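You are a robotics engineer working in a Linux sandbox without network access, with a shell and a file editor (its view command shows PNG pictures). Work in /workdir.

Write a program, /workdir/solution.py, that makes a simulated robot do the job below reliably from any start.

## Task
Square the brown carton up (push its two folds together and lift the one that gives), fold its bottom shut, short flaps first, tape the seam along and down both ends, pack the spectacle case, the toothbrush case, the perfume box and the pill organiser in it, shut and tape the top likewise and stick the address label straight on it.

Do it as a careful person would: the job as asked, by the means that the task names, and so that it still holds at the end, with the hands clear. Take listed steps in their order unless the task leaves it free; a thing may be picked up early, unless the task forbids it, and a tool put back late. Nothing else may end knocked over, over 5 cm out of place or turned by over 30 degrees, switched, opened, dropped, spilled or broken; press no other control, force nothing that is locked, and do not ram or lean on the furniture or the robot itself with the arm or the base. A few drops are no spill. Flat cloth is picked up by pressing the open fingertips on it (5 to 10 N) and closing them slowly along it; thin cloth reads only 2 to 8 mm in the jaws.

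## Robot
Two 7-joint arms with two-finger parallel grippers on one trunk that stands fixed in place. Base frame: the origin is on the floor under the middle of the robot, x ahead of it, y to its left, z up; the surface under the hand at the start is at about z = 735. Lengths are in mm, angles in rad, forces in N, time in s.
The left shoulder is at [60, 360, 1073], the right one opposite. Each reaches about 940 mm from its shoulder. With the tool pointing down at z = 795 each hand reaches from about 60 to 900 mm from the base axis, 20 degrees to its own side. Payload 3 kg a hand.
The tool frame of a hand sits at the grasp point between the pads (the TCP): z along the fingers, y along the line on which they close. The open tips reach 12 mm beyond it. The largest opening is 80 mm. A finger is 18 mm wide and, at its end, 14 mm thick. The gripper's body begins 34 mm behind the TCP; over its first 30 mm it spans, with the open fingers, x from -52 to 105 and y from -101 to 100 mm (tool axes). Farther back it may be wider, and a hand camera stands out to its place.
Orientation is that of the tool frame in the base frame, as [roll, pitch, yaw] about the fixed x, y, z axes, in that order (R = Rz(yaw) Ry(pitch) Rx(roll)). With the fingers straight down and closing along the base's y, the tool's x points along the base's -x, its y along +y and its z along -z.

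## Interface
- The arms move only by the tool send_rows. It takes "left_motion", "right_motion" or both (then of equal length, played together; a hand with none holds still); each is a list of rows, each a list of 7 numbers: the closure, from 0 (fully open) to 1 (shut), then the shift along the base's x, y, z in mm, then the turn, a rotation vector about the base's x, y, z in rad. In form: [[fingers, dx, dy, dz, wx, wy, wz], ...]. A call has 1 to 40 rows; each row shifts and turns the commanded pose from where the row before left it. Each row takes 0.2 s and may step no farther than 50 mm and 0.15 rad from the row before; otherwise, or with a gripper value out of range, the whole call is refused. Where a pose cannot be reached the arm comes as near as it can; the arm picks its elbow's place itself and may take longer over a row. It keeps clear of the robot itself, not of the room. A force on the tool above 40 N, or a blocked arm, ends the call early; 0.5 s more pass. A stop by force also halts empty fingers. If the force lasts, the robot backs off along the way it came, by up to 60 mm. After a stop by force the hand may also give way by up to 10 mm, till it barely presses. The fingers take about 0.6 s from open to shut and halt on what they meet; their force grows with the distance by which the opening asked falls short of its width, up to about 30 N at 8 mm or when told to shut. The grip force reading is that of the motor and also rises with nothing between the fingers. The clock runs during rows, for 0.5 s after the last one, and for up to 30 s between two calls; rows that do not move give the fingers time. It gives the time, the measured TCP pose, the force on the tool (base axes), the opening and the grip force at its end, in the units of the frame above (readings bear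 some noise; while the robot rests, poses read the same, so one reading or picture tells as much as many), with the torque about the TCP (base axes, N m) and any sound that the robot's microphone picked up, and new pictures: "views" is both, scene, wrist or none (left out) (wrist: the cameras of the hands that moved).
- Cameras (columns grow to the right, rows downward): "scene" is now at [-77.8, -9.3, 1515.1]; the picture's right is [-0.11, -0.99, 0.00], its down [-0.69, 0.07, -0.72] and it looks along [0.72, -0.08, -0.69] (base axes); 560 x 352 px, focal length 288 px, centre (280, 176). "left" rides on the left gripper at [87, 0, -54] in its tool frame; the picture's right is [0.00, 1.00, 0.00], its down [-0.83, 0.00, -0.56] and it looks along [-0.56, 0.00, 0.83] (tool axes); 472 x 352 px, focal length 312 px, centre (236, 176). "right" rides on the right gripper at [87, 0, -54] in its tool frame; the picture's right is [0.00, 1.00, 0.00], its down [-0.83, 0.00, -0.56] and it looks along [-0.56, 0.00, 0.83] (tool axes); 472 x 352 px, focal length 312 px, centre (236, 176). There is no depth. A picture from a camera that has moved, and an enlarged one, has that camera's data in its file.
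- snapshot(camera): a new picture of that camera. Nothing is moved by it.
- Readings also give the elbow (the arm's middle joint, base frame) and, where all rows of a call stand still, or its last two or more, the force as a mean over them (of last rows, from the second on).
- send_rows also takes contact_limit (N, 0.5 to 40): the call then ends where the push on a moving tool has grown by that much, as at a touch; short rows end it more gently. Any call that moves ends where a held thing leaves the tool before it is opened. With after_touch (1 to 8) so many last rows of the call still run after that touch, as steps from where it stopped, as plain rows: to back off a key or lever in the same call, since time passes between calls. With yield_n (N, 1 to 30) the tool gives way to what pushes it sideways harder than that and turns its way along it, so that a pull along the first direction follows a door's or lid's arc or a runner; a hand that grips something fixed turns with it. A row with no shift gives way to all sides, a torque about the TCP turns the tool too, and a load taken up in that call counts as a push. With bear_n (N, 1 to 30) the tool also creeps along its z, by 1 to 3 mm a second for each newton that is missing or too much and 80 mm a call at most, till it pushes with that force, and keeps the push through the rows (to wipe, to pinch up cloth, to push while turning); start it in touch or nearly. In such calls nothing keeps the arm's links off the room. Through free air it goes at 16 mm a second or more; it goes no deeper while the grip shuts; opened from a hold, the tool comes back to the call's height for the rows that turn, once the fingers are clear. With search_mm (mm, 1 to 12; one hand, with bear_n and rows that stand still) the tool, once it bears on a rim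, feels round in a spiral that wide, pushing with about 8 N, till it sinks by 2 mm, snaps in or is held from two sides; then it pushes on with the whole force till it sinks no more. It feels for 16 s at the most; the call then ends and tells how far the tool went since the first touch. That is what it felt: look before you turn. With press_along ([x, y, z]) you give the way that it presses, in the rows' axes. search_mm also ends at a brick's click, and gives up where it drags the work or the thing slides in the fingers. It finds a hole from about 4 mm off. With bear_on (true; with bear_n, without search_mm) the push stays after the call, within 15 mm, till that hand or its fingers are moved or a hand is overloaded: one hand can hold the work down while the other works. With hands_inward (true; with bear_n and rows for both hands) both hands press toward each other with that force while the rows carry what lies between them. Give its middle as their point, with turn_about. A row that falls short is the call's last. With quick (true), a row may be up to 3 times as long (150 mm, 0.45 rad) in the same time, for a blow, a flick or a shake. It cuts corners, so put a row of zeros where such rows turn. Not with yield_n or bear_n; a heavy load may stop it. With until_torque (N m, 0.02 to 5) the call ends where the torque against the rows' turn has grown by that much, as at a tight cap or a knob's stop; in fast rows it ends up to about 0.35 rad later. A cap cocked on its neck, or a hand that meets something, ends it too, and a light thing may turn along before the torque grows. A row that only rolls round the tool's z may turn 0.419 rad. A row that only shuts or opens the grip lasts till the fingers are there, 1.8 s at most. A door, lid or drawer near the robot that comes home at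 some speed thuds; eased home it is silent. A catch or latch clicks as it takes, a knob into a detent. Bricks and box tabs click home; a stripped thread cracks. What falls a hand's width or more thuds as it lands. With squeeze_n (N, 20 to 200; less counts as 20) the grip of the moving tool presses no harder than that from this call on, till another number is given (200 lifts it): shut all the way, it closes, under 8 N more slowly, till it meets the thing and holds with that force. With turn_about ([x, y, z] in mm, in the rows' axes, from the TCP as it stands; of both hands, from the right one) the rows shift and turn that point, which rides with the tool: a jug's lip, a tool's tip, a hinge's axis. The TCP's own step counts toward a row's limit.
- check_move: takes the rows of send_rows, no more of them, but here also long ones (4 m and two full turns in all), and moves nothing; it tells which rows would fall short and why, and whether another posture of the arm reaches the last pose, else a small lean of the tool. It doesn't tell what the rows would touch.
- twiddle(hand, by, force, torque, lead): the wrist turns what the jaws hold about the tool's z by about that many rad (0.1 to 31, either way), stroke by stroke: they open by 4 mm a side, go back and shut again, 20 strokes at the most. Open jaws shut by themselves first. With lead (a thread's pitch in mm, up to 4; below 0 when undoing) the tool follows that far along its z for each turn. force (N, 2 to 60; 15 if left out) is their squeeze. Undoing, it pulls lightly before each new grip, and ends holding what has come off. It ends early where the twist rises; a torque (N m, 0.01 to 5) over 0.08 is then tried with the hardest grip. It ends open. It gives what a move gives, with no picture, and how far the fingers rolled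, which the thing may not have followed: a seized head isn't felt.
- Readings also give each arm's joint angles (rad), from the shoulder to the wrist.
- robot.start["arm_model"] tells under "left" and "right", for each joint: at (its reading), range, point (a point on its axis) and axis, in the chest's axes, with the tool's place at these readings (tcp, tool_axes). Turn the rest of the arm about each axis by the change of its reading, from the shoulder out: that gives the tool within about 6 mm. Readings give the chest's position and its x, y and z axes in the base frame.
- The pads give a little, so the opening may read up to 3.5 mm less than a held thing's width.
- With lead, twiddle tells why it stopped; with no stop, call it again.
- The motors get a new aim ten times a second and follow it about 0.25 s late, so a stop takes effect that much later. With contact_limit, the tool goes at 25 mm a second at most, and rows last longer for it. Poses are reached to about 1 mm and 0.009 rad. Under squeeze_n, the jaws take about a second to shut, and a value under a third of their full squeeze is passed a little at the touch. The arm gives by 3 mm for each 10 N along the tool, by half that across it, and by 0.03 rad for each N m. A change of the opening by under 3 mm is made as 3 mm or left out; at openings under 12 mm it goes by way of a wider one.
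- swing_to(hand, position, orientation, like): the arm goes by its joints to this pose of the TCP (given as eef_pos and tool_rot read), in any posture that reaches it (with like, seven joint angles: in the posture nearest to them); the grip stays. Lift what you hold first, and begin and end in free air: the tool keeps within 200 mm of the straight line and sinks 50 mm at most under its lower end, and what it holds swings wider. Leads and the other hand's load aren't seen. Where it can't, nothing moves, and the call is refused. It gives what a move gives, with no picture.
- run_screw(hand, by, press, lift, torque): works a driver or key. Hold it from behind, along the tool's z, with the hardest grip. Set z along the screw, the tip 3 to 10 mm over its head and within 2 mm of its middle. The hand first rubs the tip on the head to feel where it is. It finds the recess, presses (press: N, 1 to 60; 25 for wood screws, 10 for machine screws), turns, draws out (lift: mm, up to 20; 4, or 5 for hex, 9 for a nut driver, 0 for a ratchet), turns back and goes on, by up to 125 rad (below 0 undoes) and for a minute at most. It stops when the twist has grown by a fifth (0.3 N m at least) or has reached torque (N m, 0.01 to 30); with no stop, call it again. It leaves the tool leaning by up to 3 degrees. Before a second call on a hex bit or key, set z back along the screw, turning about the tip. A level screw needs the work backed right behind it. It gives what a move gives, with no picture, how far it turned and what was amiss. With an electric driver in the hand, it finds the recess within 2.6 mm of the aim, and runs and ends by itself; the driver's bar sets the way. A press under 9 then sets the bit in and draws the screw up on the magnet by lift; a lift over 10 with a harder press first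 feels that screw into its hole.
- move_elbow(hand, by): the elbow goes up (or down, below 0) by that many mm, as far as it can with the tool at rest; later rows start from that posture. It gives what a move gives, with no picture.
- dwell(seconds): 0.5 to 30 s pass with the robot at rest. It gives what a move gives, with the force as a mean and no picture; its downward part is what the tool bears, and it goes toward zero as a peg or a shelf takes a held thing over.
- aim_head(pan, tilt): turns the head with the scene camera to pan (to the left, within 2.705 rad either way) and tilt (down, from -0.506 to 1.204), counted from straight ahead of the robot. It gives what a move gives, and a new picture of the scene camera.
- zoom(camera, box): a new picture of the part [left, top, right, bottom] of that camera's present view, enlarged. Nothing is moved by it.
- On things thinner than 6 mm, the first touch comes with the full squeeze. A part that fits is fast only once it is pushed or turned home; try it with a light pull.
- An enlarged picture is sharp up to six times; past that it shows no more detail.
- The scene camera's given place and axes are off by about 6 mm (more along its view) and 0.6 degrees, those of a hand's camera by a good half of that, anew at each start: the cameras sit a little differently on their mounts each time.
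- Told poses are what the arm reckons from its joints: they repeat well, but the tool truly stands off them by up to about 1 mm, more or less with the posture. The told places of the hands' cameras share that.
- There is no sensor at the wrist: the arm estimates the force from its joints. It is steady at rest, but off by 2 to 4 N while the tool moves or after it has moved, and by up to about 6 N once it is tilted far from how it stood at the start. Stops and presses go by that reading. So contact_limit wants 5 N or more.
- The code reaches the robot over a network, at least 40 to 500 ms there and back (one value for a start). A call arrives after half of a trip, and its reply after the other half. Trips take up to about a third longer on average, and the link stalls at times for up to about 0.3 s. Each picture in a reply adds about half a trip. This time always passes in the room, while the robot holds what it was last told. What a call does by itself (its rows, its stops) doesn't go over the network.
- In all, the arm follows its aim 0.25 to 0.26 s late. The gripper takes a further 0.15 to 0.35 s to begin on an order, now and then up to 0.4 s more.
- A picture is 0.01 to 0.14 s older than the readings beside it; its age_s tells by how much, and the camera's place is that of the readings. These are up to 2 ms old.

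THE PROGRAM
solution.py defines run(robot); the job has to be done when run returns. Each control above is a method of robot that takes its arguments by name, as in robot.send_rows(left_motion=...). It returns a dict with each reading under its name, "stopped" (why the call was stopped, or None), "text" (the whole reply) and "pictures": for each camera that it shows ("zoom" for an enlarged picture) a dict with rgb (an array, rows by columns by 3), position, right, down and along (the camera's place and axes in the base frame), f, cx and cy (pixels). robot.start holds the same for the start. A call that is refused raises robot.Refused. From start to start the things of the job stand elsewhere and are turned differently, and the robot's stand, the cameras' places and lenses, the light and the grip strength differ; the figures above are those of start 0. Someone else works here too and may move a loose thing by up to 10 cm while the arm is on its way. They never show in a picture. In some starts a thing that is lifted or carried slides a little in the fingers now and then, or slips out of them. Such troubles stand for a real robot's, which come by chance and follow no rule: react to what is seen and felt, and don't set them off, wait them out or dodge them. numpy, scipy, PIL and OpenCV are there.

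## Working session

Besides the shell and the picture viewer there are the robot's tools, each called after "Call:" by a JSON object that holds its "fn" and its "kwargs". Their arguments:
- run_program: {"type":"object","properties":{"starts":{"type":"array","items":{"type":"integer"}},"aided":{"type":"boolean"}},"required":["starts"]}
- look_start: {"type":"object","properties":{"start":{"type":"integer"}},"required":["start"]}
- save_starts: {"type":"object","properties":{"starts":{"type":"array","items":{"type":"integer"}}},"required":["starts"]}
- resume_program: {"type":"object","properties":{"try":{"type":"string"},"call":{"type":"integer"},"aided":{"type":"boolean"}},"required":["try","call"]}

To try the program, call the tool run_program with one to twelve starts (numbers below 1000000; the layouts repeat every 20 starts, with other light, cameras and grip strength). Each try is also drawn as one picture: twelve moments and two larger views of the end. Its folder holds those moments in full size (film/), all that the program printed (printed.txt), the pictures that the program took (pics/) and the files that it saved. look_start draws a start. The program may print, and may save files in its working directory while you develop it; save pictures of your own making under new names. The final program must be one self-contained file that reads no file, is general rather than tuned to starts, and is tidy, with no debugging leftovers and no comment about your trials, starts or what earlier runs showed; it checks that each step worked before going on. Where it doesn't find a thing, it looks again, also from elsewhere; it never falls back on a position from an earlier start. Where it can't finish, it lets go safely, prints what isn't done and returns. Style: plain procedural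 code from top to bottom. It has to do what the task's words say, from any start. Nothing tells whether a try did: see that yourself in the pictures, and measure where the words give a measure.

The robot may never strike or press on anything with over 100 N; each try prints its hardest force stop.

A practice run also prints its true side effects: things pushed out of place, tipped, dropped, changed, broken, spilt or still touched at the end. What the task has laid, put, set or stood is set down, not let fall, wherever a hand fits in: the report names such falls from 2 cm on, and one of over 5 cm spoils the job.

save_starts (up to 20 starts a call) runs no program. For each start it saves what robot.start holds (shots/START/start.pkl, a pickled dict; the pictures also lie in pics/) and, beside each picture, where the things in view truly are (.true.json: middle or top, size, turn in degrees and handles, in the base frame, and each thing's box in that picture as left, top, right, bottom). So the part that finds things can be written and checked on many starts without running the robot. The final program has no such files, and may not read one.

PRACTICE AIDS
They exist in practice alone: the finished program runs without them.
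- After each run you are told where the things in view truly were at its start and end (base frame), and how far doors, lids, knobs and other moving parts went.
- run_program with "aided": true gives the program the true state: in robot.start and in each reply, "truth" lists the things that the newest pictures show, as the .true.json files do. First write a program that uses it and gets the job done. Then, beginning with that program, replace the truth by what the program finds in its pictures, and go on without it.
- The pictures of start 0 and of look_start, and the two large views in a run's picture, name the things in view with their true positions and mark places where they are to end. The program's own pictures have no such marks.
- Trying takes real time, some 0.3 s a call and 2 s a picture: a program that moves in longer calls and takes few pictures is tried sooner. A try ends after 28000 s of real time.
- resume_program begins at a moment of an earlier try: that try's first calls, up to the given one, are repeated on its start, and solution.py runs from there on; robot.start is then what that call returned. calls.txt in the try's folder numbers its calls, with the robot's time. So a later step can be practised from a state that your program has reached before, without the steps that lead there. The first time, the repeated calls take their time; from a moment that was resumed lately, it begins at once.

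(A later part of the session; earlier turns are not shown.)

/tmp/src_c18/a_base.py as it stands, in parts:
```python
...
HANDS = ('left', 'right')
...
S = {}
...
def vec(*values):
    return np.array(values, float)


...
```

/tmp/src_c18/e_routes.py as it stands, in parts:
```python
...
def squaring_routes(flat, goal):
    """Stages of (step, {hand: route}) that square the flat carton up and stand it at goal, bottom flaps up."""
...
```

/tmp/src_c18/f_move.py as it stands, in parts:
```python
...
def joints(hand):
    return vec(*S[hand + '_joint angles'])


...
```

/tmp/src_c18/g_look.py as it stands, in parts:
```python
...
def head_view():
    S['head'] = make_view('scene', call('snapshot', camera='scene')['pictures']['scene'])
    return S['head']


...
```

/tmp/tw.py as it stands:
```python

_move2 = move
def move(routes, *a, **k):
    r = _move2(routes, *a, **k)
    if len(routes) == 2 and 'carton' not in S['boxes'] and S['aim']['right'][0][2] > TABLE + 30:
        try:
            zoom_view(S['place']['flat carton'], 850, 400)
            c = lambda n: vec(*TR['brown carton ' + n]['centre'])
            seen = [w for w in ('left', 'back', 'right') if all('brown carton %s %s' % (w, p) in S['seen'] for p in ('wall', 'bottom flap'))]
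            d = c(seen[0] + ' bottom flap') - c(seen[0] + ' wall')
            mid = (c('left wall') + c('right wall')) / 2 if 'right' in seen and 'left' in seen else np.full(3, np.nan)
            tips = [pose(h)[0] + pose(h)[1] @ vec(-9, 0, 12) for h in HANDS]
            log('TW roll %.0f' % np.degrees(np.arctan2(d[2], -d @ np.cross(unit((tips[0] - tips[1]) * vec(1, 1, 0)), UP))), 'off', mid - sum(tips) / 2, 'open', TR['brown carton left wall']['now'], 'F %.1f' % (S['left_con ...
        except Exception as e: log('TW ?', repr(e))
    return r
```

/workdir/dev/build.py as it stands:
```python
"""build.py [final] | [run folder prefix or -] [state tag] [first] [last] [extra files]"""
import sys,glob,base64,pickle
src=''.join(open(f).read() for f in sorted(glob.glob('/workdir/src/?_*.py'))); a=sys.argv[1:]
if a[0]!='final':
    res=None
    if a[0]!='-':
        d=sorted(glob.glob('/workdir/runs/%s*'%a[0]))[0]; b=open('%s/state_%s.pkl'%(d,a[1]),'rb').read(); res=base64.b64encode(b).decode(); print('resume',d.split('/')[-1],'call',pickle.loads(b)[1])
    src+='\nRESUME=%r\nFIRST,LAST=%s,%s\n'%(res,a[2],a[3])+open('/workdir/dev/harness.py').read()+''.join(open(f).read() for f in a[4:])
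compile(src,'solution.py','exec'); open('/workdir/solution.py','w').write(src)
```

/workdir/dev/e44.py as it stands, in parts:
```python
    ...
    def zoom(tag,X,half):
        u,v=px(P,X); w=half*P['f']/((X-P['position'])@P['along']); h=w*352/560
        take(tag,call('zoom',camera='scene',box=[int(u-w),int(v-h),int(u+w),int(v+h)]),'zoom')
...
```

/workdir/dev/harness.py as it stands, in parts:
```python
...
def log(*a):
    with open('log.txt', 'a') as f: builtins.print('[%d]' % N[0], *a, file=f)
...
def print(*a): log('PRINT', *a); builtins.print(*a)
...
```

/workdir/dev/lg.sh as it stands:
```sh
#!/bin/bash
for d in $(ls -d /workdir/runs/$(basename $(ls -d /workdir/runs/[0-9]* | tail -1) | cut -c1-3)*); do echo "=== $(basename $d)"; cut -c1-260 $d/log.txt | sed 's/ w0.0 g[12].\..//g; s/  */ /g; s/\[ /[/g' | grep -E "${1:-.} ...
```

Call:
{"fn": "run_program", "kwargs": {"starts": [146,130,126], "aided": true}}

```text
start 146: the program ran to its end; ended at 94 s after 69 calls; force stops 0; side effects: none; picture: runs/151_start146/film.png
truly, at the start (base frame, mm): brown carton middle [702.0, -13.0, 737.0], turned -76.0 degrees; spectacle case middle [710.0, 220.0, 752.0], turned -112.0 degrees; brown carton inside top [658.0, -24.0, 823.0], turned -76.0 degrees; toothbrush case middle [742.0, -467.0, 748.0], turned -99.0 degrees; perfume box middle [781.0, 355.0, 753.0], turned -163.0 degrees; pill organiser middle [658.0, -460.0, 746.0], turned 71.0 degrees; address label middle [888.0, 249.0, 810.0], turned -80.0 degrees; brown carton back bottom flap middle [652.0, -200.0, 747.0], turned to 0.0 degrees (shut 90.0, open 0.0); brown carton back wall middle [743.0, -178.0, 747.0], turned to 178.0 degrees (shut 90.0, open 0.0); brown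 carton back top flap middle [834.0, -155.0, 747.0], turned to 0.0 degrees (shut 90.0, open 0.0); brown carton left bottom flap middle [606.0, -1.0, 744.0], turned to 0.0 degrees (shut 90.0, open 0.0); brown carton front bottom flap middle [611.0, -36.0, 737.0], turned to 0.0 degrees (shut 90.0, open 0.0); brown carton left wall middle [693.0, 21.0, 744.0], turned to 2.0 degrees (shut 90.0, open 0.0); red tape gun middle [915.0, -475.0, 764.0], turned -95.0 degrees; brown carton left top flap middle [780.0, 43.0, 744.0], turned to 0.0 degrees (shut 90.0, open 0.0)
truly, at the end (base frame, mm): brown carton middle [625.0, -42.0, 871.0], turned -115.0 degrees; spectacle case middle [710.0, 220.0, 752.0], turned -112.0 degrees; brown carton inside top [704.0, -79.0, 916.0], turned -115.0 degrees; toothbrush case middle [742.0, -467.0, 748.0], turned -99.0 degrees; perfume box middle [781.0, 355.0, 753.0], turned -163.0 degrees; pill organiser middle [658.0, -460.0, 746.0], turned 71.0 degrees; address label middle [888.0, 249.0, 810.0], turned -80.0 degrees
truly, parts that move: brown carton back bottom flap turns from 90 (shut) to 0 (open) degrees: 0 at the start, 0 to 0 on the way, 0 at the end; brown carton back wall turns from 90 (shut) to 0 (open) degrees: 178 at the start, 50.5 to 178 on the way, 88.8 at the end; brown carton back top flap turns from 90 (shut) to 0 (open) degrees: 0 at the start, -0.1 to 0 on the way, -0.1 at the end; brown carton left bottom flap turns from 90 (shut) to 0 (open) degrees: 0 at the start, 0 to 0 on the way, 0 at the end; brown carton front bottom flap turns from 90 (shut) to 0 (open) degrees: 0 at the start, 0 to 0 on the way, 0 at the end; brown carton left wall turns from 90 (shut) to 0 (open) degrees: 2 at the start, 2 to 129.5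 on the way, 91.2 at the end; brown carton left top flap turns from 90 (shut) to 0 (open) degrees: 0 at the start, 0 to 0 on the way, 0 at the end; brown carton front top flap turns from 90 (shut) to 0 (open) degrees: 0 at the start, 0 to 0 on the way, 0 at the end

start 130: the program ran to its end; ended at 131 s after 85 calls; force stops 0; side effects: none; picture: runs/151_start130/film.png
truly, at the start (base frame, mm): spectacle case middle [685.0, 354.0, 752.0], turned 160.0 degrees; brown carton inside top [647.0, -21.0, 823.0], turned -85.0 degrees; toothbrush case middle [740.0, -427.0, 748.0], turned -84.0 degrees; perfume box middle [740.0, 189.0, 753.0], turned 49.0 degrees; pill organiser middle [671.0, -442.0, 746.0], turned -92.0 degrees; address label middle [901.0, 306.0, 810.0], turned -96.0 degrees; brown carton back bottom flap middle [611.0, -194.0, 747.0], turned to 0.0 degrees (shut 90.0, open 0.0); brown carton back wall middle [705.0, -187.0, 747.0], turned to 178.0 degrees (shut 90.0, open 0.0); brown carton front bottom flap middle [597.0, -25.0, 737.0], turned to 0.0 degrees (shut 90.0, open 0.0); brown carton left bottom flap middle [598.0, 10.0, 744.0], turned to 0.0 degrees (shut 90.0, open 0.0); brown carton back top flap middle [798.0, -179.0, 747.0], turned to 0.0 degrees (shut 90.0, open 0.0); brown carton left wall middle [688.0, 18.0, 744.0], turned to 2.0 degrees (shut 90.0, open 0.0)
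truly, at the end (base frame, mm): brown carton middle [642.0, -13.0, 871.0], turned -122.0 degrees; spectacle case middle [685.0, 354.0, 752.0], turned 160.0 degrees; brown carton inside top [716.0, -59.0, 916.0], turned -122.0 degrees; toothbrush case middle [733.0, -447.0, 748.0], turned -84.0 degrees; perfume box middle [740.0, 189.0, 753.0], turned 49.0 degrees; pill organiser middle [671.0, -442.0, 746.0], turned -92.0 degrees; address label middle [901.0, 306.0, 810.0], turned -96.0 degrees
truly, parts that move: brown carton back bottom flap turns from 90 (shut) to 0 (open) degrees: 0 at the start, 0 to 0 on the way, 0 at the end; brown carton back wall turns from 90 (shut) to 0 (open) degrees: 178 at the start, 50.6 to 178 on the way, 90 at the end; brown carton front bottom flap turns from 90 (shut) to 0 (open) degrees: 0 at the start, 0 to 0 on the way, 0 at the end; brown carton left bottom flap turns from 90 (shut) to 0 (open) degrees: 0 at the start, 0 to 0 on the way, 0 at the end; brown carton back top flap turns from 90 (shut) to 0 (open) degrees: 0 at the start, 0 to 0 on the way, 0 at the end; brown carton left wall turns from 90 (shut) to 0 (open) degrees: 2 at the start, 2 to 129.4 on the way, 90 at the end; brown carton left top flap turns from 90 (shut) to 0 (open) degrees: 0 at the start, 0 to 0 on the way, 0 at the end; brown carton front top flap turns from 90 (shut) to 0 (open) degrees: 0 at the start, -0.1 to 0 on the way, -0.1 at the end

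start 126: the program ran to its end; ended at 109 s after 69 calls; force stops 0; side effects: none; picture: runs/151_start126/film.png
truly, at the start (base frame, mm): brown carton middle [702.0, -13.0, 737.0], turned -76.0 degrees; spectacle case middle [710.0, 220.0, 752.0], turned -112.0 degrees; brown carton inside top [658.0, -24.0, 823.0], turned -76.0 degrees; toothbrush case middle [742.0, -467.0, 748.0], turned -99.0 degrees; perfume box middle [781.0, 355.0, 753.0], turned -163.0 degrees; pill organiser middle [658.0, -460.0, 746.0], turned 71.0 degrees; address label middle [888.0, 249.0, 810.0], turned -80.0 degrees; brown carton left bottom flap middle [606.0, -1.0, 744.0], turned to 0.0 degrees (shut 90.0, open 0.0); brown carton left wall middle [693.0, 21.0, 744.0], turned to 2.0 degrees (shut 90.0, open 0.0); brown carton back bottom flap middle [652.0, -200.0, 747.0], turned to 0.0 degrees (shut 90.0, open 0.0); brown carton right bottom flap middle [664.0, -233.0, 740.0], turned to -0.0 degrees (shut 90.0, open 0.0); brown carton front bottom flap middle [611.0, -36.0, 737.0], turned to 0.0 degrees (shut 90.0, open 0.0); brown carton left top flap middle [780.0, 43.0, 744.0], turned to 0.0 degrees (shut 90.0, open 0.0); brown carton front top flap middle [793.0, 10.0, 737.0], turned to 0.0 degrees (shut 90.0, open 0.0); brown carton back wall middle [743.0, -178.0, 747.0], turned to 178.0 degrees (shut 90.0, open 0.0); label feeder middle [914.0, 254.0, 772.0], turned -80.0 degrees
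truly, at the end (base frame, mm): brown carton middle [629.0, -38.0, 871.0], turned -116.0 degrees; spectacle case middle [710.0, 220.0, 752.0], turned -112.0 degrees; brown carton inside top [707.0, -75.0, 916.0], turned -116.0 degrees; toothbrush case middle [742.0, -467.0, 748.0], turned -99.0 degrees; perfume box middle [781.0, 355.0, 753.0], turned -163.0 degrees; pill organiser middle [658.0, -460.0, 746.0], turned 71.0 degrees; address label middle [888.0, 249.0, 810.0], turned -80.0 degrees
truly, parts that move: brown carton left bottom flap turns from 90 (shut) to 0 (open) degrees: 0 at the start, 0 to 0 on the way, 0 at the end; brown carton left wall turns from 90 (shut) to 0 (open) degrees: 2 at the start, 2 to 129.4 on the way, 92.9 at the end; brown carton back bottom flap turns from 90 (shut) to 0 (open) degrees: 0 at the start, 0 to 0 on the way, 0 at the end; brown carton right bottom flap turns from 90 (shut) to 0 (open) degrees: -0 at the start, -0 to -0 on the way, -0 at the end; brown carton front bottom flap turns from 90 (shut) to 0 (open) degrees: 0 at the start, 0 to 0 on the way, 0 at the end; brown carton left top flap turns from 90 (shut) to 0 (open) degrees: 0 at the start, 0 to 0 on the way, 0 at the end; brown carton front top flap turns from 90 (shut) to 0 (open) degrees: 0 at the start, 0 to 0 on the way, 0 at the end; brown carton back wall turns from 90 (shut) to 0 (open) degrees: 178 at the start, 50.6 to 178 on the way, 87.1 at the end
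```

```bash
cd /workdir && dev/lg.sh 'TW|flat carton'
```

```text
=== 151_start126
[5] flat carton [739.5 -101.5 13.1] err [16.9 -6.1 -0.9] [0.53]
[37] flat carton [721.2 -95.1 14. ] err [-1.4 0.4 0. ] [0.98]
[44] flat carton ('left', 'right') [721.6 -94.8 14.1] err [-1. 0.7 0.1] [0.91, 0.9]
[46] TW roll 0 off [13.1 3. -129.4] open 2.0 F -0.4
[51] TW roll 0 off [12.2 2.7 0.3] open 29.4 F 17.5
[53] TW roll 0 off [12.4 2.8 0.5] open 62.0 F 8.6
[55] TW roll 0 off [12.9 1.8 -1.1] open 76.8 F 2.6
[57] TW roll 1 off [11.4 -0. -2.8] open 88.6 F 3.8
[59] TW roll 92 off [-3. 0.4 -12.2] open 98.4 F 4.3
[61] TW roll 90 off [-2.9 -0.2 -13.7] open 129.3 F 2.9
[63] TW roll 90 off [-2.4 -0.2 -12.8] open 129.1 F 2.8
[65] TW roll 90 off [-0.3 0.7 -12.4] open 92.9 F 0.2
[67] TW roll 90 off [-0.6 0.3 -162.4] open 92.9 F 1.1
=== 151_start130
[5] flat carton [691.7 -113. 3.6] err [-6.7 -11.3 -1.4] [0.92]
[37] flat carton [695.4 -101.5 4.2] err [-3. 0.2 -0.8] [1.0]
[60] flat carton ('left', 'right') [695.7 -101.6 4.3] err [-2.7 0.1 -0.7] [0.88]
[62] TW roll 0 off [14.9 0.5 -129.4] open 2.0 F -2.0
[67] TW roll 0 off [14.5 1.2 -0.4] open 29.1 F 16.8
[69] TW roll 0 off [14.1 1.1 0.5] open 61.9 F 9.3
[71] TW roll 0 off [15.9 1.6 -0.2] open 76.2 F 0.3
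[73] TW roll 1 off [11.5 0.4 -2.7] open 88.1 F 0.0
[75] TW roll 94 off [-3.1 0.4 -12.4] open 98.4 F 2.2
[77] TW roll 94 off [-3.6 -0.5 -13.1] open 129.3 F -0.5
[79] TW roll 90 off [-1.5 1.7 -12.5] open 127.5 F -2.6
[81] TW roll 90 off [9.4 16.5 -12.8] open 90.0 F -6.3
[83] TW roll 90 off [9.4 16.4 -162.1] open 90.0 F -3.8
=== 151_start146
[5] flat carton [723.6 -95.9 13.7] err [1. -0.4 -0.3] [0.96]
[37] flat carton [721.2 -96.1 14. ] err [-1.3 -0.7 0. ] [0.99]
[44] flat carton ('left', 'right') [721.5 -96.4 14.2] err [-1.1 -0.9 0.2] [0.9]
[46] TW roll 0 off [12.4 3.2 -129. ] open 2.0 F -2.3
[51] TW roll 1 off [13.8 3.7 -0.1] open 29.2 F 13.9
[53] TW roll 0 off [14. 4.2 1. ] open 62.1 F 7.3
[55] TW roll 1 off [13.8 2.5 -0.3] open 76.3 F -0.7
[57] TW roll 1 off [15.1 1. -2.3] open 88.2 F 1.9
[59] TW roll 91 off [-3.4 1.4 -15.9] open 98.4 F 0.2
[61] TW roll 90 off [-2.8 0.9 -18.6] open 129.4 F 1.0
[63] TW roll 90 off [-2.3 0.6 -12. ] open 129.4 F 1.8
[65] TW roll 90 off [-1.9 1. -12.5] open 91.2 F -3.2
[67] TW roll 90 off [-2. 0.9 -161.9] open 91.2 F -2.5
```

```bash
cd /workdir && grep -l 'does not stand' runs/*/printed.txt runs/*/log.txt 2>/dev/null; ls runs | wc -l; for r in 138 139 140 148; do cat runs/${r}_*/printed.txt | grep -v 'packed, taped' | cut -c1-110; done | sed 's/row [0-9]*/row/' | sort | uniq -c | sort -rn
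```

```text
runs/098_start55/printed.txt
runs/103_start47/printed.txt
runs/104_start44/printed.txt
runs/107_start54/printed.txt
runs/129_start69/printed.txt
runs/136_start96/printed.txt
runs/136_start98/printed.txt
runs/148_start146/printed.txt
runs/072_start0/log.txt
runs/098_start55/log.txt
runs/103_start47/log.txt
runs/104_start44/log.txt
runs/107_start54/log.txt
runs/129_start69/log.txt
runs/136_start96/log.txt
runs/136_start98/log.txt
345
      8 Trying again, because a move was stopped: stopped in row (right hand): the held thing left the tool; the com
      6 Trying again, because something is in the way of the fingers
      3 Trying again, because the wall leaves the right arm no room
      3 Trying again, because a move was stopped: stopped in row (left hand): the force on the tool passed its limit
      2 Trying again, because a move was stopped: stopped in row (left hand): the held thing left the tool; the comm
      2 Stopping, because something is in the way of the fingers
      2 Not done: pack the toothbrush case; pack the pill organiser; fold the top shut; tape the top; lay the label on
      1 Trying again, because the tape gun does not sit in the fingers as it should
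      1 Trying again, because the fingers missed the toothbrush case
      1 Trying again, because the fingers missed the pill organiser
      1 Trying again, because the fingers missed the perfume box
      1 Trying again, because the carton does not stand as it should
      1 Trying again, because a swing was stopped: stopped (left hand): the held thing left the tool; the commanded po
      1 Trying again, because a move was stopped: stopped in row (left hand): the arm was blocked (hand on something
      1 Stopping, because the wall leaves the right arm no room
      1 Stopping, because the carton does not stand as it should
      1 Stopping, because a move was stopped: stopped in row (left hand): the force on the tool passed its limit at 
      1 Not done: tape the bottom; turn the carton over; spread the top flaps; pack the spectacle case; pack the perfu
      1 Not done: square the carton up; bend the short bottom flaps in; fold the bottom shut; tape the bottom; turn th
      1 Not done: open the carton; square the carton up; bend the short bottom flaps in; fold the bottom shut; tape th
```

```bash
cd /workdir && for d in 129_start69 136_start96 136_start98; do echo == $d; grep -n -B3 -m1 'does not stand' runs/$d/log.txt | cut -c1-170; done; sed -n 125,175p src/e_routes.py
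```

```text
== 129_start69
13-[59] == mark 2 t=118
14-[59] ## square the carton up
15-[61] carton [466.5  -9.9  32.9  -0.6   0.3   9.5   1.8  26.6] err [-253.6  -58.5  -64.1] [0.38, 0.28] 
16:[61] PRINT Trying again, because the carton does not stand as it should
== 136_start96
25-[85] == mark 2 t=160
26-[85] ## square the carton up
27-[87] carton [579.5 -96.   77.2   3.3  14.2   1.5   7.2  57.7] err [-160.   -97.5  -17.8] [0.37, 0.28] 
28:[87] PRINT Trying again, because the carton does not stand as it should
== 136_start98
24-[85] == mark 2 t=137
25-[85] ## square the carton up
26-[87] carton [605.7 -53.7  32.9   4.6   0.1   2.5   0.1  52.3] err [-139.7  -29.8  -67.1] [0.26, 0.2] 
27:[87] PRINT Trying again, because the carton does not stand as it should
        edge = at(50, -HALF_WIDE, 0) + (w * sin(angle) + UP * cos(angle)) * FLAP - (w * cos(angle) - UP * sin(angle)) * CARD
        back, across = w * sin(angle * .45) + UP * cos(angle * .45), w * cos(angle * .45) - UP * sin(angle * .45)
        return tip_at(edge + across * (40 - gap) - back * depth, -back, -u, 0.)

    leaning = tool(w * sin(25) - UP * cos(25), w)
    near_short = [(-15, 10, 130), (-15, 10, 62), (-3, 10, 62), (29, 10, 55), (52, 6, 35), (56, 6, 29)]
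    far_short = [(-25, 130), (-15, 58), (0, 58), (34, 54), (34, 25), (34, -8)]
    held = straddle(80, 2, -6)
    return {
        'shorts': {'left': [level(d, 40, h + 8.5, 1., 15) for d, h in far_short], 'right': [straddle(*x) for x in near_short]},
        'hold shorts': {'right': [straddle(63, 2, 11), straddle(80, 2, 7), held]},
        'reach long': {'left': [level(-20, 40, 25, 1., 15), pinch(far, .3, -20), pinch(far, .3)]},
        'first long': {'left': [pinch(a, 1.) for a in np.linspace(far, 62, int((62 - far) / 8) + 1)]},
        'cross over': {'right': [raised(held, UP * h - w * 15) for h in (25, 125)] + [above(50, -57, 120)] * int(near < -20)
                       + [hook(near, -35, 16), hook(near, 22, 16)]},
        'second long': {'right': [hook(a, 16 - a / 10, 0) for a in np.arange(near + 10, -4, 10)]
                        + [above(50, 70 * sin(a) - 3.5 * cos(a) - 45, 70 * cos(a) + 3.5 * sin(a)) for a in (10, 20, 32, 43)] + [above(50, 0, 36)]},
        'let go': {'left': [pinch(62, .75), pinch(62, .75, -20)]},
        'press': {'right': [above(50, 0, 3)]},
        'reach seam': {'left': [level(-20, 0, 40, 0., 20), level(30, 0, 25, 0., 20)]},
        'take over': {'left': [level(30, 0, 3, 0., 20)]},
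        'shift': {'right': [above(50, 0, 40), above(-85, 0, 40), above(-85, 0, 10)]},
        'press again': {'right': [above(-85, 0, -1)]}}


def hold(place, upright, beside, height):
    """The left hand's waypoint over the shut flaps: across the seam, or beside the way of the tape gun."""
    u, w, at = carton_axes(place, upright)
    a, b, bearing, lean, closure = (60, 60, 18, 45, .4) if beside else (58, -2, 42, 24, 0.)
    out = w * cos(bearing) + u * sin(bearing)
    return tip_at(at(a, b, height + 2 + 9 * sin(lean)), -out * sin(lean) - UP * cos(lean), out, closure)


# The right hand's grasps in the tape gun's frame, and the arm's posture at the beginning of a strip.
GRASPS = {name: (vec(*seat), tool(vec(sin(pitch), 0, -cos(pitch)), vec(camera, 0, 0))) for name, seat, pitch, camera in (
    ('taping', (56, 0, 2.5), 28, 1), ('pulling', (42, 0, 2), -9, 1), ('far', (52, 0, 12), -30, -1),
    ('butt', (-26, 0, 0), 0, 1), ('roll', (118, -1, 58), 4, -1))}
TAPING_POSTURE = vec(.65, 1.1, -1.05, 1.4, 2.2, 1.3, -1.35)


def taping_routes(place, upright):
    """The parts of the tape gun's way up one end, along the seam and down the other end, its roller just off the card."""
    u, w, at = carton_axes(place, upright)

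    def roller(a, h, tilt):
        nose = -u * sin(tilt) - UP * cos(tilt)
        frame = np.column_stack([nose, np.cross(-w, nose), -w])
        return at(a, 0, h) + frame @ (seat - ROLLER), frame @ facing, 1.

    seat, facing = GRASPS['taping']
    low = (-200, 80 - RIM[upright], -25)
```

View /workdir/runs/148_start143/film.png

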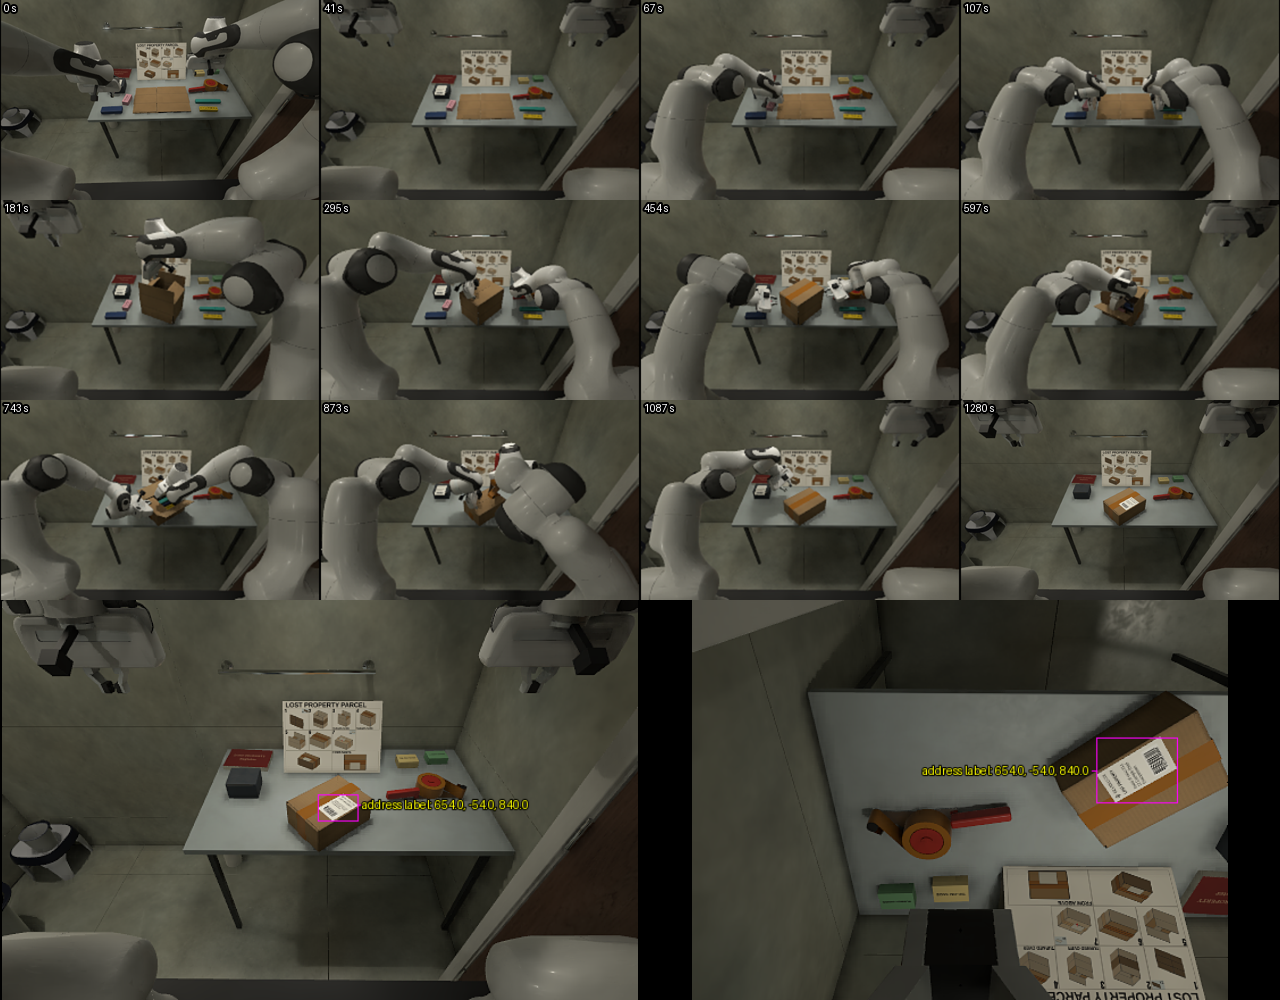

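```bash
cd /workdir && sed -n '44,60p' runs/129_start69/calls.txt | tr '\n' ';'; echo; sed -n '70,86p' runs/136_start96/calls.txt | tr '\n' ';'; echo; sed -n '70,86p' runs/136_start98/calls.txt | tr '\n' ';'; echo; for r in 129_start69 136_start96; do diff <(sed -n '/^def squaring_routes/,/^def bending_route/p' runs/$r/solution.py) <(sed -n '/^def squaring_routes/,/^def bending_route/p' src/e_routes.py); echo ----; done; cat > solution.py <<'EOF'
import numpy as np
def run(robot):
    s=robot.start
    print([ (k,s[k]) for k in s if 'eef' in k])
    r=robot.zoom(camera='scene',box=[170,60,420,240])
EOF
```

```text
44 72.8 s snapshot;45 75.1 s send_rows;46 77.8 s send_rows;47 79.2 s send_rows;48 80.9 s send_rows;49 84.3 s send_rows;50 86.6 s send_rows;51 90.8 s send_rows;52 94.2 s send_rows;53 99.2 s send_rows;54 103.0 s send_rows;55 105.1 s send_rows;56 110.1 s send_rows;57 112.1 s send_rows;58 115.6 s swing_to;59 118.8 s swing_to;60 119.3 s zoom;
70 127.5 s send_rows;71 127.9 s zoom;72 133.0 s send_rows;73 133.5 s zoom;74 136.7 s send_rows;75 137.1 s zoom;76 140.0 s send_rows;77 140.4 s zoom;78 144.8 s send_rows;79 145.2 s zoom;80 150.4 s send_rows;81 150.9 s zoom;82 152.8 s send_rows;83 153.2 s zoom;84 156.9 s swing_to;85 160.1 s swing_to;86 160.5 s zoom;
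70 109.7 s send_rows;71 110.0 s zoom;72 114.8 s send_rows;73 115.1 s zoom;74 117.9 s send_rows;75 118.2 s zoom;76 120.0 s send_rows;77 120.2 s zoom;78 124.3 s send_rows;79 124.6 s zoom;80 129.4 s send_rows;81 129.7 s zoom;82 131.3 s send_rows;83 131.5 s zoom;84 134.9 s swing_to;85 137.9 s swing_to;86 138.2 s zoom;
----
13,14c13,14
<         return (vec(-7, 205 - 240 * (1 - cos(tilt)) - push, 3.5 + 240 * sin(tilt) + min(angle, 1)),
<                 vec(-7, -205 + 170 * (1 - cos(angle - tilt)) + push, 9 + 170 * sin(angle - tilt) - min(angle, 3)))
---
>         return (vec(-12, 205 - 240 * (1 - cos(tilt)) - push, 3.5 + 240 * sin(tilt) + min(angle, 1)),
>                 vec(-12, -205 + 170 * (1 - cos(angle - tilt)) + push, 9 + 170 * sin(angle - tilt) - min(angle, 3)))
21c21
<         return pair(vec(x, y, z), turn(UP, yaw) @ turn(vec(0, 1, 0), roll), vec(-7, half, 0), vec(-7, -half, 0), lean)
---
>         return pair(vec(x, y, z), turn(UP, yaw) @ turn(vec(0, 1, 0), roll), vec(-12, half, 0), vec(-12, -half, 0), lean)
23,24c23,24
<     start = vec(flat[0], flat[1], TABLE) + turn(UP, flat[2]) @ (sum(folds(52, 3)) / 2 * vec(0, 1, 1))
<     air, down = vec(goal[0] - 50, goal[1] + 40, 940), vec(goal[0], goal[1], TABLE + HALF_HIGH + FLAP + .5)
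---
>     start = vec(flat[0], flat[1], TABLE) + turn(UP, flat[2]) @ (sum(folds(60, 3)) / 2 * vec(0, 1, 1))
>     air, down = vec(goal[0] - 50, goal[1] + 40, 950), vec(goal[0], goal[1], TABLE + HALF_HIGH + FLAP + .5)
26,28c26,28
<     keys = np.array([(*start, 52, 7, 0, flat[2]), (*(start + air)[:2] / 2, 930, 62, 50, 0, flat[2] / 2),
<                      (*air, 69, 90, 0, 0), (*air, 77, 90, 90, 0), (*down + 26 * UP, 83, 90, 90, yaw),
<                      (*down + 3 * UP, 88, 90, 90, yaw), (*down, 126, 90, 90, yaw), (*down, 60, 90, 90, yaw)])
---
>     keys = np.array([(*start, 60, 7, 0, flat[2]), (*(start + air)[:2] / 2, 940, 75, 50, 0, flat[2] / 2),
>                      (*air, 85, 90, 0, 0), (*air, 95, 90, 90, 0), (*down + 26 * UP, 126, 90, 90, yaw),
>                      (*down, 126, 90, 90, yaw), (*down, 60, 90, 90, yaw)])
30,31c30,31
<               (5, [lying(6, 7), lying(12, 7), lying(20, 6), lying(28, 5)]), (10, [lying(40, 4), lying(52, 3)])]
<     for a, b, n in zip(keys, keys[1:], (16, 12, 20, 10, 5, 16, 20)):
---
>               (5, [lying(6, 7), lying(12, 7), lying(20, 6), lying(28, 5)]), (10, [lying(45, 4), lying(60, 3)])]
>     for a, b, n in zip(keys, keys[1:], (16, 12, 20, 14, 5, 20)):
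----
```

Call:
{"fn": "resume_program", "kwargs": {"try": "129_start69", "call": 53, "aided": true}}

```text
start 69: the program ran to its end; ended at 100 s after 1 calls; force stops 0; side effects: lp carton right is still touched; lp carton left is still touched; lp carton front bottom is still touched; picture: runs/152_start69/film.png
truly, at the start (base frame, mm): spectacle case middle [595.0, 297.0, 752.0], turned -89.0 degrees; brown carton inside top [692.0, 53.0, 823.0], turned -90.0 degrees; toothbrush case middle [692.0, -372.0, 748.0], turned -92.0 degrees; perfume box middle [735.0, 301.0, 753.0], turned 102.0 degrees; pill organiser middle [617.0, -357.0, 746.0], turned -93.0 degrees; address label middle [837.0, 313.0, 810.0], turned -90.0 degrees; brown carton back bottom flap middle [643.0, -117.0, 747.0], turned to 0.0 degrees (shut 90.0, open 0.0); brown carton back wall middle [737.0, -117.0, 747.0], turned to 178.0 degrees (shut 90.0, open 0.0); brown carton back top flap middle [831.0, -117.0, 747.0], turned to 0.0 degrees (shut 90.0, open 0.0); brown carton front bottom flap middle [643.0, 53.0, 737.0], turned to 0.0 degrees (shut 90.0, open 0.0); brown carton left bottom flap middle [647.0, 88.0, 744.0], turned to 0.0 degrees (shut 90.0, open 0.0); brown carton left wall middle [737.0, 88.0, 744.0], turned to 2.0 degrees (shut 90.0, open 0.0); red tape gun middle [846.0, -396.0, 764.0], turned -80.0 degrees; brown carton front top flap middle [831.0, 53.0, 737.0], turned to 0.0 degrees (shut 90.0, open 0.0)
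truly, at the end (base frame, mm): brown carton middle [567.0, 82.0, 1031.0], turned -100.0 degrees; spectacle case middle [595.0, 297.0, 752.0], turned -89.0 degrees; toothbrush case middle [692.0, -372.0, 748.0], turned -92.0 degrees; perfume box middle [735.0, 301.0, 753.0], turned 102.0 degrees; pill organiser middle [617.0, -357.0, 746.0], turned -93.0 degrees; brown carton left wall middle [601.0, 121.0, 889.0], turned to 91.7 degrees (shut 90.0, open 0.0); brown carton right wall middle [567.0, -65.0, 1042.0], turned to 91.7 degrees (shut 90.0, open 0.0); brown carton right bottom flap middle [654.0, -64.0, 1063.0], turned to -0.0 degrees (shut 90.0, open 0.0); brown carton back wall middle [601.0, -26.0, 899.0], turned to 88.3 degrees (shut 90.0, open 0.0); brown carton front bottom flap middle [659.0, 83.0, 1054.0], turned to 0.0 degrees (shut 90.0, open 0.0); brown carton back bottom flap middle [692.0, -25.0, 921.0], turned to 0.0 degrees (shut 90.0, open 0.0); brown carton left top flap middle [514.0, 120.0, 868.0], turned to 0.0 degrees (shut 90.0, open 0.0); brown carton right top flap middle [480.0, -67.0, 1021.0], turned to 0.1 degrees (shut 90.0, open 0.0); brown carton back top flap middle [510.0, -27.0, 877.0], turned to 0.0 degrees (shut 90.0, open 0.0); brown carton front top flap middle [476.0, 80.0, 1009.0], turned to 1.4 degrees (shut 90.0, open 0.0); label feeder middle [863.0, 313.0, 772.0], turned -90.0 degrees
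truly, parts that move: brown carton back bottom flap turns from 90 (shut) to 0 (open) degrees: 0 at the start, 0 to 0 on the way, 0 at the end; brown carton back wall turns from 90 (shut) to 0 (open) degrees: 178 at the start, 88.3 to 178 on the way, 88.3 at the end; brown carton back top flap turns from 90 (shut) to 0 (open) degrees: 0 at the start, 0 to 0 on the way, 0 at the end; brown carton front bottom flap turns from 90 (shut) to 0 (open) degrees: 0 at the start, 0 to 0 on the way, 0 at the end; brown carton left bottom flap turns from 90 (shut) to 0 (open) degrees: 0 at the start, 0 to 0 on the way, 0 at the end; brown carton left wall turns from 90 (shut) to 0 (open) degrees: 2 at the start, 2 to 91.7 on the way, 91.7 at the end; brown carton front top flap turns from 90 (shut) to 0 (open) degrees: 0 at the start, 0 to 1.4 on the way, 1.4 at the end; brown carton left top flap turns from 90 (shut) to 0 (open) degrees: 0 at the start, 0 to 0 on the way, 0 at the end
[('left_eef_pos', [625.7, 171.4, 961.5]), ('right_eef_pos', [625.5, -131.3, 963.7])]
```

Call:
{"fn": "resume_program", "kwargs": {"try": "148_start146", "call": 51, "aided": true}}

```text
start 146: the program ran to its end; ended at 63 s after 1 calls; force stops 0; side effects: lp carton is still touched; lp carton right is still touched; lp carton back is still touched; lp carton left is still touched; picture: runs/153_start146/film.png
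truly, at the start (base frame, mm): brown carton middle [702.0, -13.0, 737.0], turned -76.0 degrees; spectacle case middle [710.0, 220.0, 752.0], turned -112.0 degrees; brown carton inside top [658.0, -24.0, 823.0], turned -76.0 degrees; toothbrush case middle [742.0, -467.0, 748.0], turned -99.0 degrees; perfume box middle [781.0, 355.0, 753.0], turned -163.0 degrees; pill organiser middle [658.0, -460.0, 746.0], turned 71.0 degrees; address label middle [888.0, 249.0, 810.0], turned -80.0 degrees; brown carton back bottom flap middle [652.0, -200.0, 747.0], turned to 0.0 degrees (shut 90.0, open 0.0); brown carton back wall middle [743.0, -178.0, 747.0], turned to 178.0 degrees (shut 90.0, open 0.0); brown carton back top flap middle [834.0, -155.0, 747.0], turned to 0.0 degrees (shut 90.0, open 0.0); brown carton left bottom flap middle [606.0, -1.0, 744.0], turned to 0.0 degrees (shut 90.0, open 0.0); brown carton front bottom flap middle [611.0, -36.0, 737.0], turned to 0.0 degrees (shut 90.0, open 0.0); brown carton left wall middle [693.0, 21.0, 744.0], turned to 2.0 degrees (shut 90.0, open 0.0); red tape gun middle [915.0, -475.0, 764.0], turned -95.0 degrees; brown carton left top flap middle [780.0, 43.0, 744.0], turned to 0.0 degrees (shut 90.0, open 0.0)
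truly, at the end (base frame, mm): brown carton middle [683.0, -3.0, 878.0], turned -83.0 degrees; spectacle case middle [710.0, 220.0, 752.0], turned -112.0 degrees; brown carton inside top [644.0, -52.0, 952.0], turned -83.0 degrees; toothbrush case middle [742.0, -467.0, 748.0], turned -99.0 degrees; perfume box middle [781.0, 355.0, 753.0], turned -163.0 degrees; pill organiser middle [658.0, -460.0, 746.0], turned 71.0 degrees; address label middle [888.0, 249.0, 810.0], turned -80.0 degrees; brown carton left wall middle [677.0, 42.0, 1003.0], turned to 77.0 degrees (shut 90.0, open 0.0); brown carton right wall middle [703.0, -166.0, 878.0], turned to 77.0 degrees (shut 90.0, open 0.0); brown carton left bottom flap middle [588.0, 31.0, 1003.0], turned to 0.0 degrees (shut 90.0, open 0.0); brown carton right bottom flap middle [614.0, -176.0, 878.0], turned to -0.0 degrees (shut 90.0, open 0.0); brown carton back wall middle [697.0, -121.0, 1004.0], turned to 103.0 degrees (shut 90.0, open 0.0); brown carton left top flap middle [766.0, 53.0, 1003.0], turned to 0.0 degrees (shut 90.0, open 0.0); brown carton right top flap middle [792.0, -154.0, 878.0], turned to -0.0 degrees (shut 90.0, open 0.0); brown carton back bottom flap middle [604.0, -132.0, 1004.0], turned to 0.0 degrees (shut 90.0, open 0.0); brown carton front bottom flap middle [590.0, -14.0, 877.0], turned to 0.0 degrees (shut 90.0, open 0.0)
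truly, parts that move: brown carton back bottom flap turns from 90 (shut) to 0 (open) degrees: 0 at the start, 0 to 0 on the way, 0 at the end; brown carton back wall turns from 90 (shut) to 0 (open) degrees: 178 at the start, 103 to 178 on the way, 103 at the end; brown carton back top flap turns from 90 (shut) to 0 (open) degrees: 0 at the start, 0 to 0 on the way, 0 at the end; brown carton left bottom flap turns from 90 (shut) to 0 (open) degrees: 0 at the start, 0 to 0 on the way, 0 at the end; brown carton front bottom flap turns from 90 (shut) to 0 (open) degrees: 0 at the start, 0 to 0 on the way, 0 at the end; brown carton left wall turns from 90 (shut) to 0 (open) degrees: 2 at the start, 2 to 77 on the way, 77 at the end; brown carton left top flap turns from 90 (shut) to 0 (open) degrees: 0 at the start, 0 to 0 on the way, 0 at the end; brown carton front top flap turns from 90 (shut) to 0 (open) degrees: 0 at the start, 0 to 0 on the way, 0 at the end
[('left_eef_pos', [656.9, 111.3, 941.2]), ('right_eef_pos', [700.9, -239.6, 942.0])]
```

```bash
cd /workdir && cat > /tmp/x1.py <<'EOF'

def extra_step():
    S['table'] = (630, -694, 406); head_view()
    S['place']['flat carton'] = flat = vec(721.5, -96.4, 14.2); site = vec(710, -72, 64)
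    S['closure'] = dict.fromkeys(HANDS, .45)
    st = squaring_routes(flat, site)
    for h in HANDS: log(h, S['aim'][h][0] - st[6][1][h][-1][0], joints(h))
    step, routes = st[7]
    for k in range(0, 12, 3):
        move({h: routes[h][k:k + 3] for h in HANDS}, step); log(*[np.round(joints(h), 2).tolist() for h in HANDS], S['time_s'])
EOF
python3 dev/build.py - - 0 0 /tmp/tw.py /tmp/x1.py
```

```text
(no output)
```

Call:
{"fn": "resume_program", "kwargs": {"try": "148_start146", "call": 51, "aided": true}}

```text
start 146: the program ran to its end; ended at 69 s after 9 calls; force stops 0; side effects: lp carton is still touched; lp carton right is still touched; picture: runs/154_start146/film.png
truly, at the start (base frame, mm): brown carton middle [702.0, -13.0, 737.0], turned -76.0 degrees; spectacle case middle [710.0, 220.0, 752.0], turned -112.0 degrees; brown carton inside top [658.0, -24.0, 823.0], turned -76.0 degrees; toothbrush case middle [742.0, -467.0, 748.0], turned -99.0 degrees; perfume box middle [781.0, 355.0, 753.0], turned -163.0 degrees; pill organiser middle [658.0, -460.0, 746.0], turned 71.0 degrees; address label middle [888.0, 249.0, 810.0], turned -80.0 degrees; brown carton back bottom flap middle [652.0, -200.0, 747.0], turned to 0.0 degrees (shut 90.0, open 0.0); brown carton back wall middle [743.0, -178.0, 747.0], turned to 178.0 degrees (shut 90.0, open 0.0); brown carton back top flap middle [834.0, -155.0, 747.0], turned to 0.0 degrees (shut 90.0, open 0.0); brown carton left bottom flap middle [606.0, -1.0, 744.0], turned to 0.0 degrees (shut 90.0, open 0.0); brown carton front bottom flap middle [611.0, -36.0, 737.0], turned to 0.0 degrees (shut 90.0, open 0.0); brown carton left wall middle [693.0, 21.0, 744.0],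 turned to 2.0 degrees (shut 90.0, open 0.0); red tape gun middle [915.0, -475.0, 764.0], turned -95.0 degrees; brown carton left top flap middle [780.0, 43.0, 744.0], turned to 0.0 degrees (shut 90.0, open 0.0)
truly, at the end (base frame, mm): brown carton middle [676.0, 21.0, 878.0], turned -91.0 degrees; spectacle case middle [710.0, 220.0, 752.0], turned -112.0 degrees; brown carton inside top [634.0, -29.0, 950.0], turned -91.0 degrees; toothbrush case middle [742.0, -467.0, 748.0], turned -99.0 degrees; perfume box middle [781.0, 355.0, 753.0], turned -163.0 degrees; pill organiser middle [658.0, -460.0, 746.0], turned 71.0 degrees; brown carton right wall middle [677.0, -130.0, 878.0], turned to 88.8 degrees (shut 90.0, open 0.0); brown carton left wall middle [680.0, 69.0, 1018.0], turned to 88.8 degrees (shut 90.0, open 0.0); brown carton right bottom flap middle [587.0, -131.0, 880.0], turned to -0.0 degrees (shut 90.0, open 0.0); brown carton left bottom flap middle [590.0, 69.0, 1020.0], turned to 0.0 degrees (shut 90.0, open 0.0); brown carton back wall middle [681.0, -82.0, 1018.0], turned to 91.2 degrees (shut 90.0, open 0.0); brown carton front bottom flap middle [583.0, 20.0, 880.0], turned to 0.0 degrees (shut 90.0, open 0.0); brown carton back bottom flap middle [587.0, -82.0, 1020.0], turned to 0.0 degrees (shut 90.0, open 0.0); brown carton right top flap middle [767.0, -130.0, 875.0], turned to -0.0 degrees (shut 90.0, open 0.0); brown carton left top flap middle [770.0, 69.0, 1016.0], turned to 0.0 degrees (shut 90.0, open 0.0); brown carton front top flap middle [770.0, 21.0, 875.0], turned to 0.0 degrees (shut 90.0, open 0.0)
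truly, parts that move: brown carton back bottom flap turns from 90 (shut) to 0 (open) degrees: 0 at the start, 0 to 0 on the way, 0 at the end; brown carton back wall turns from 90 (shut) to 0 (open) degrees: 178 at the start, 91 to 178 on the way, 91.2 at the end; brown carton back top flap turns from 90 (shut) to 0 (open) degrees: 0 at the start, 0 to 0 on the way, 0 at the end; brown carton left bottom flap turns from 90 (shut) to 0 (open) degrees: 0 at the start, 0 to 0 on the way, 0 at the end; brown carton front bottom flap turns from 90 (shut) to 0 (open) degrees: 0 at the start, 0 to 0 on the way, 0 at the end; brown carton left wall turns from 90 (shut) to 0 (open) degrees: 2 at the start, 2 to 89 on the way, 88.8 at the end; brown carton left top flap turns from 90 (shut) to 0 (open) degrees: 0 at the start, 0 to 0 on the way, 0 at the end; brown carton right wall turns from 90 (shut) to 0 (open) degrees: 77 at the start, 77 to 89 on the way, 88.8 at the end
```

```bash
cd /workdir && dev/lg.sh '.'
```

```text
=== 154_start146
[1] left [0.5 -0.7 0.4] [0. 0.4 0.2 2. 1.2 0.8 -2.1]
[1] right [0.7 -0.4 1.2] [-0.1 0.6 0. 1.7 0.9 1.2 -2.2]
[3] TW roll 0 off [12.7 2.4 -0.9] open 79.6 F -0.3
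[3] [-0.04, 0.44, 0.26, 1.99, 1.3, 0.92, -2.26] [-0.12, 0.56, 0.09, 1.76, 1.05, 1.28, -2.29] 64.5
[5] TW roll 1 off [16.3 2.5 -1.4] open 82.7 F 1.7
[5] [-0.09, 0.49, 0.25, 1.98, 1.4, 1.09, -2.38] [-0.18, 0.58, 0.13, 1.81, 1.19, 1.35, -2.37] 66.0
[7] TW roll 1 off [30.8 2.1 -2. ] open 85.8 F 1.7
[7] [-0.16, 0.56, 0.27, 1.95, 1.46, 1.25, -2.47] [-0.23, 0.61, 0.18, 1.86, 1.31, 1.43, -2.45] 67.4
[9] TW roll 1 off [30.4 1.4 -2.1] open 88.8 F 0.8
[9] [-0.22, 0.65, 0.3, 1.91, 1.48, 1.42, -2.52] [-0.28, 0.64, 0.22, 1.91, 1.42, 1.52, -2.53] 68.7
```

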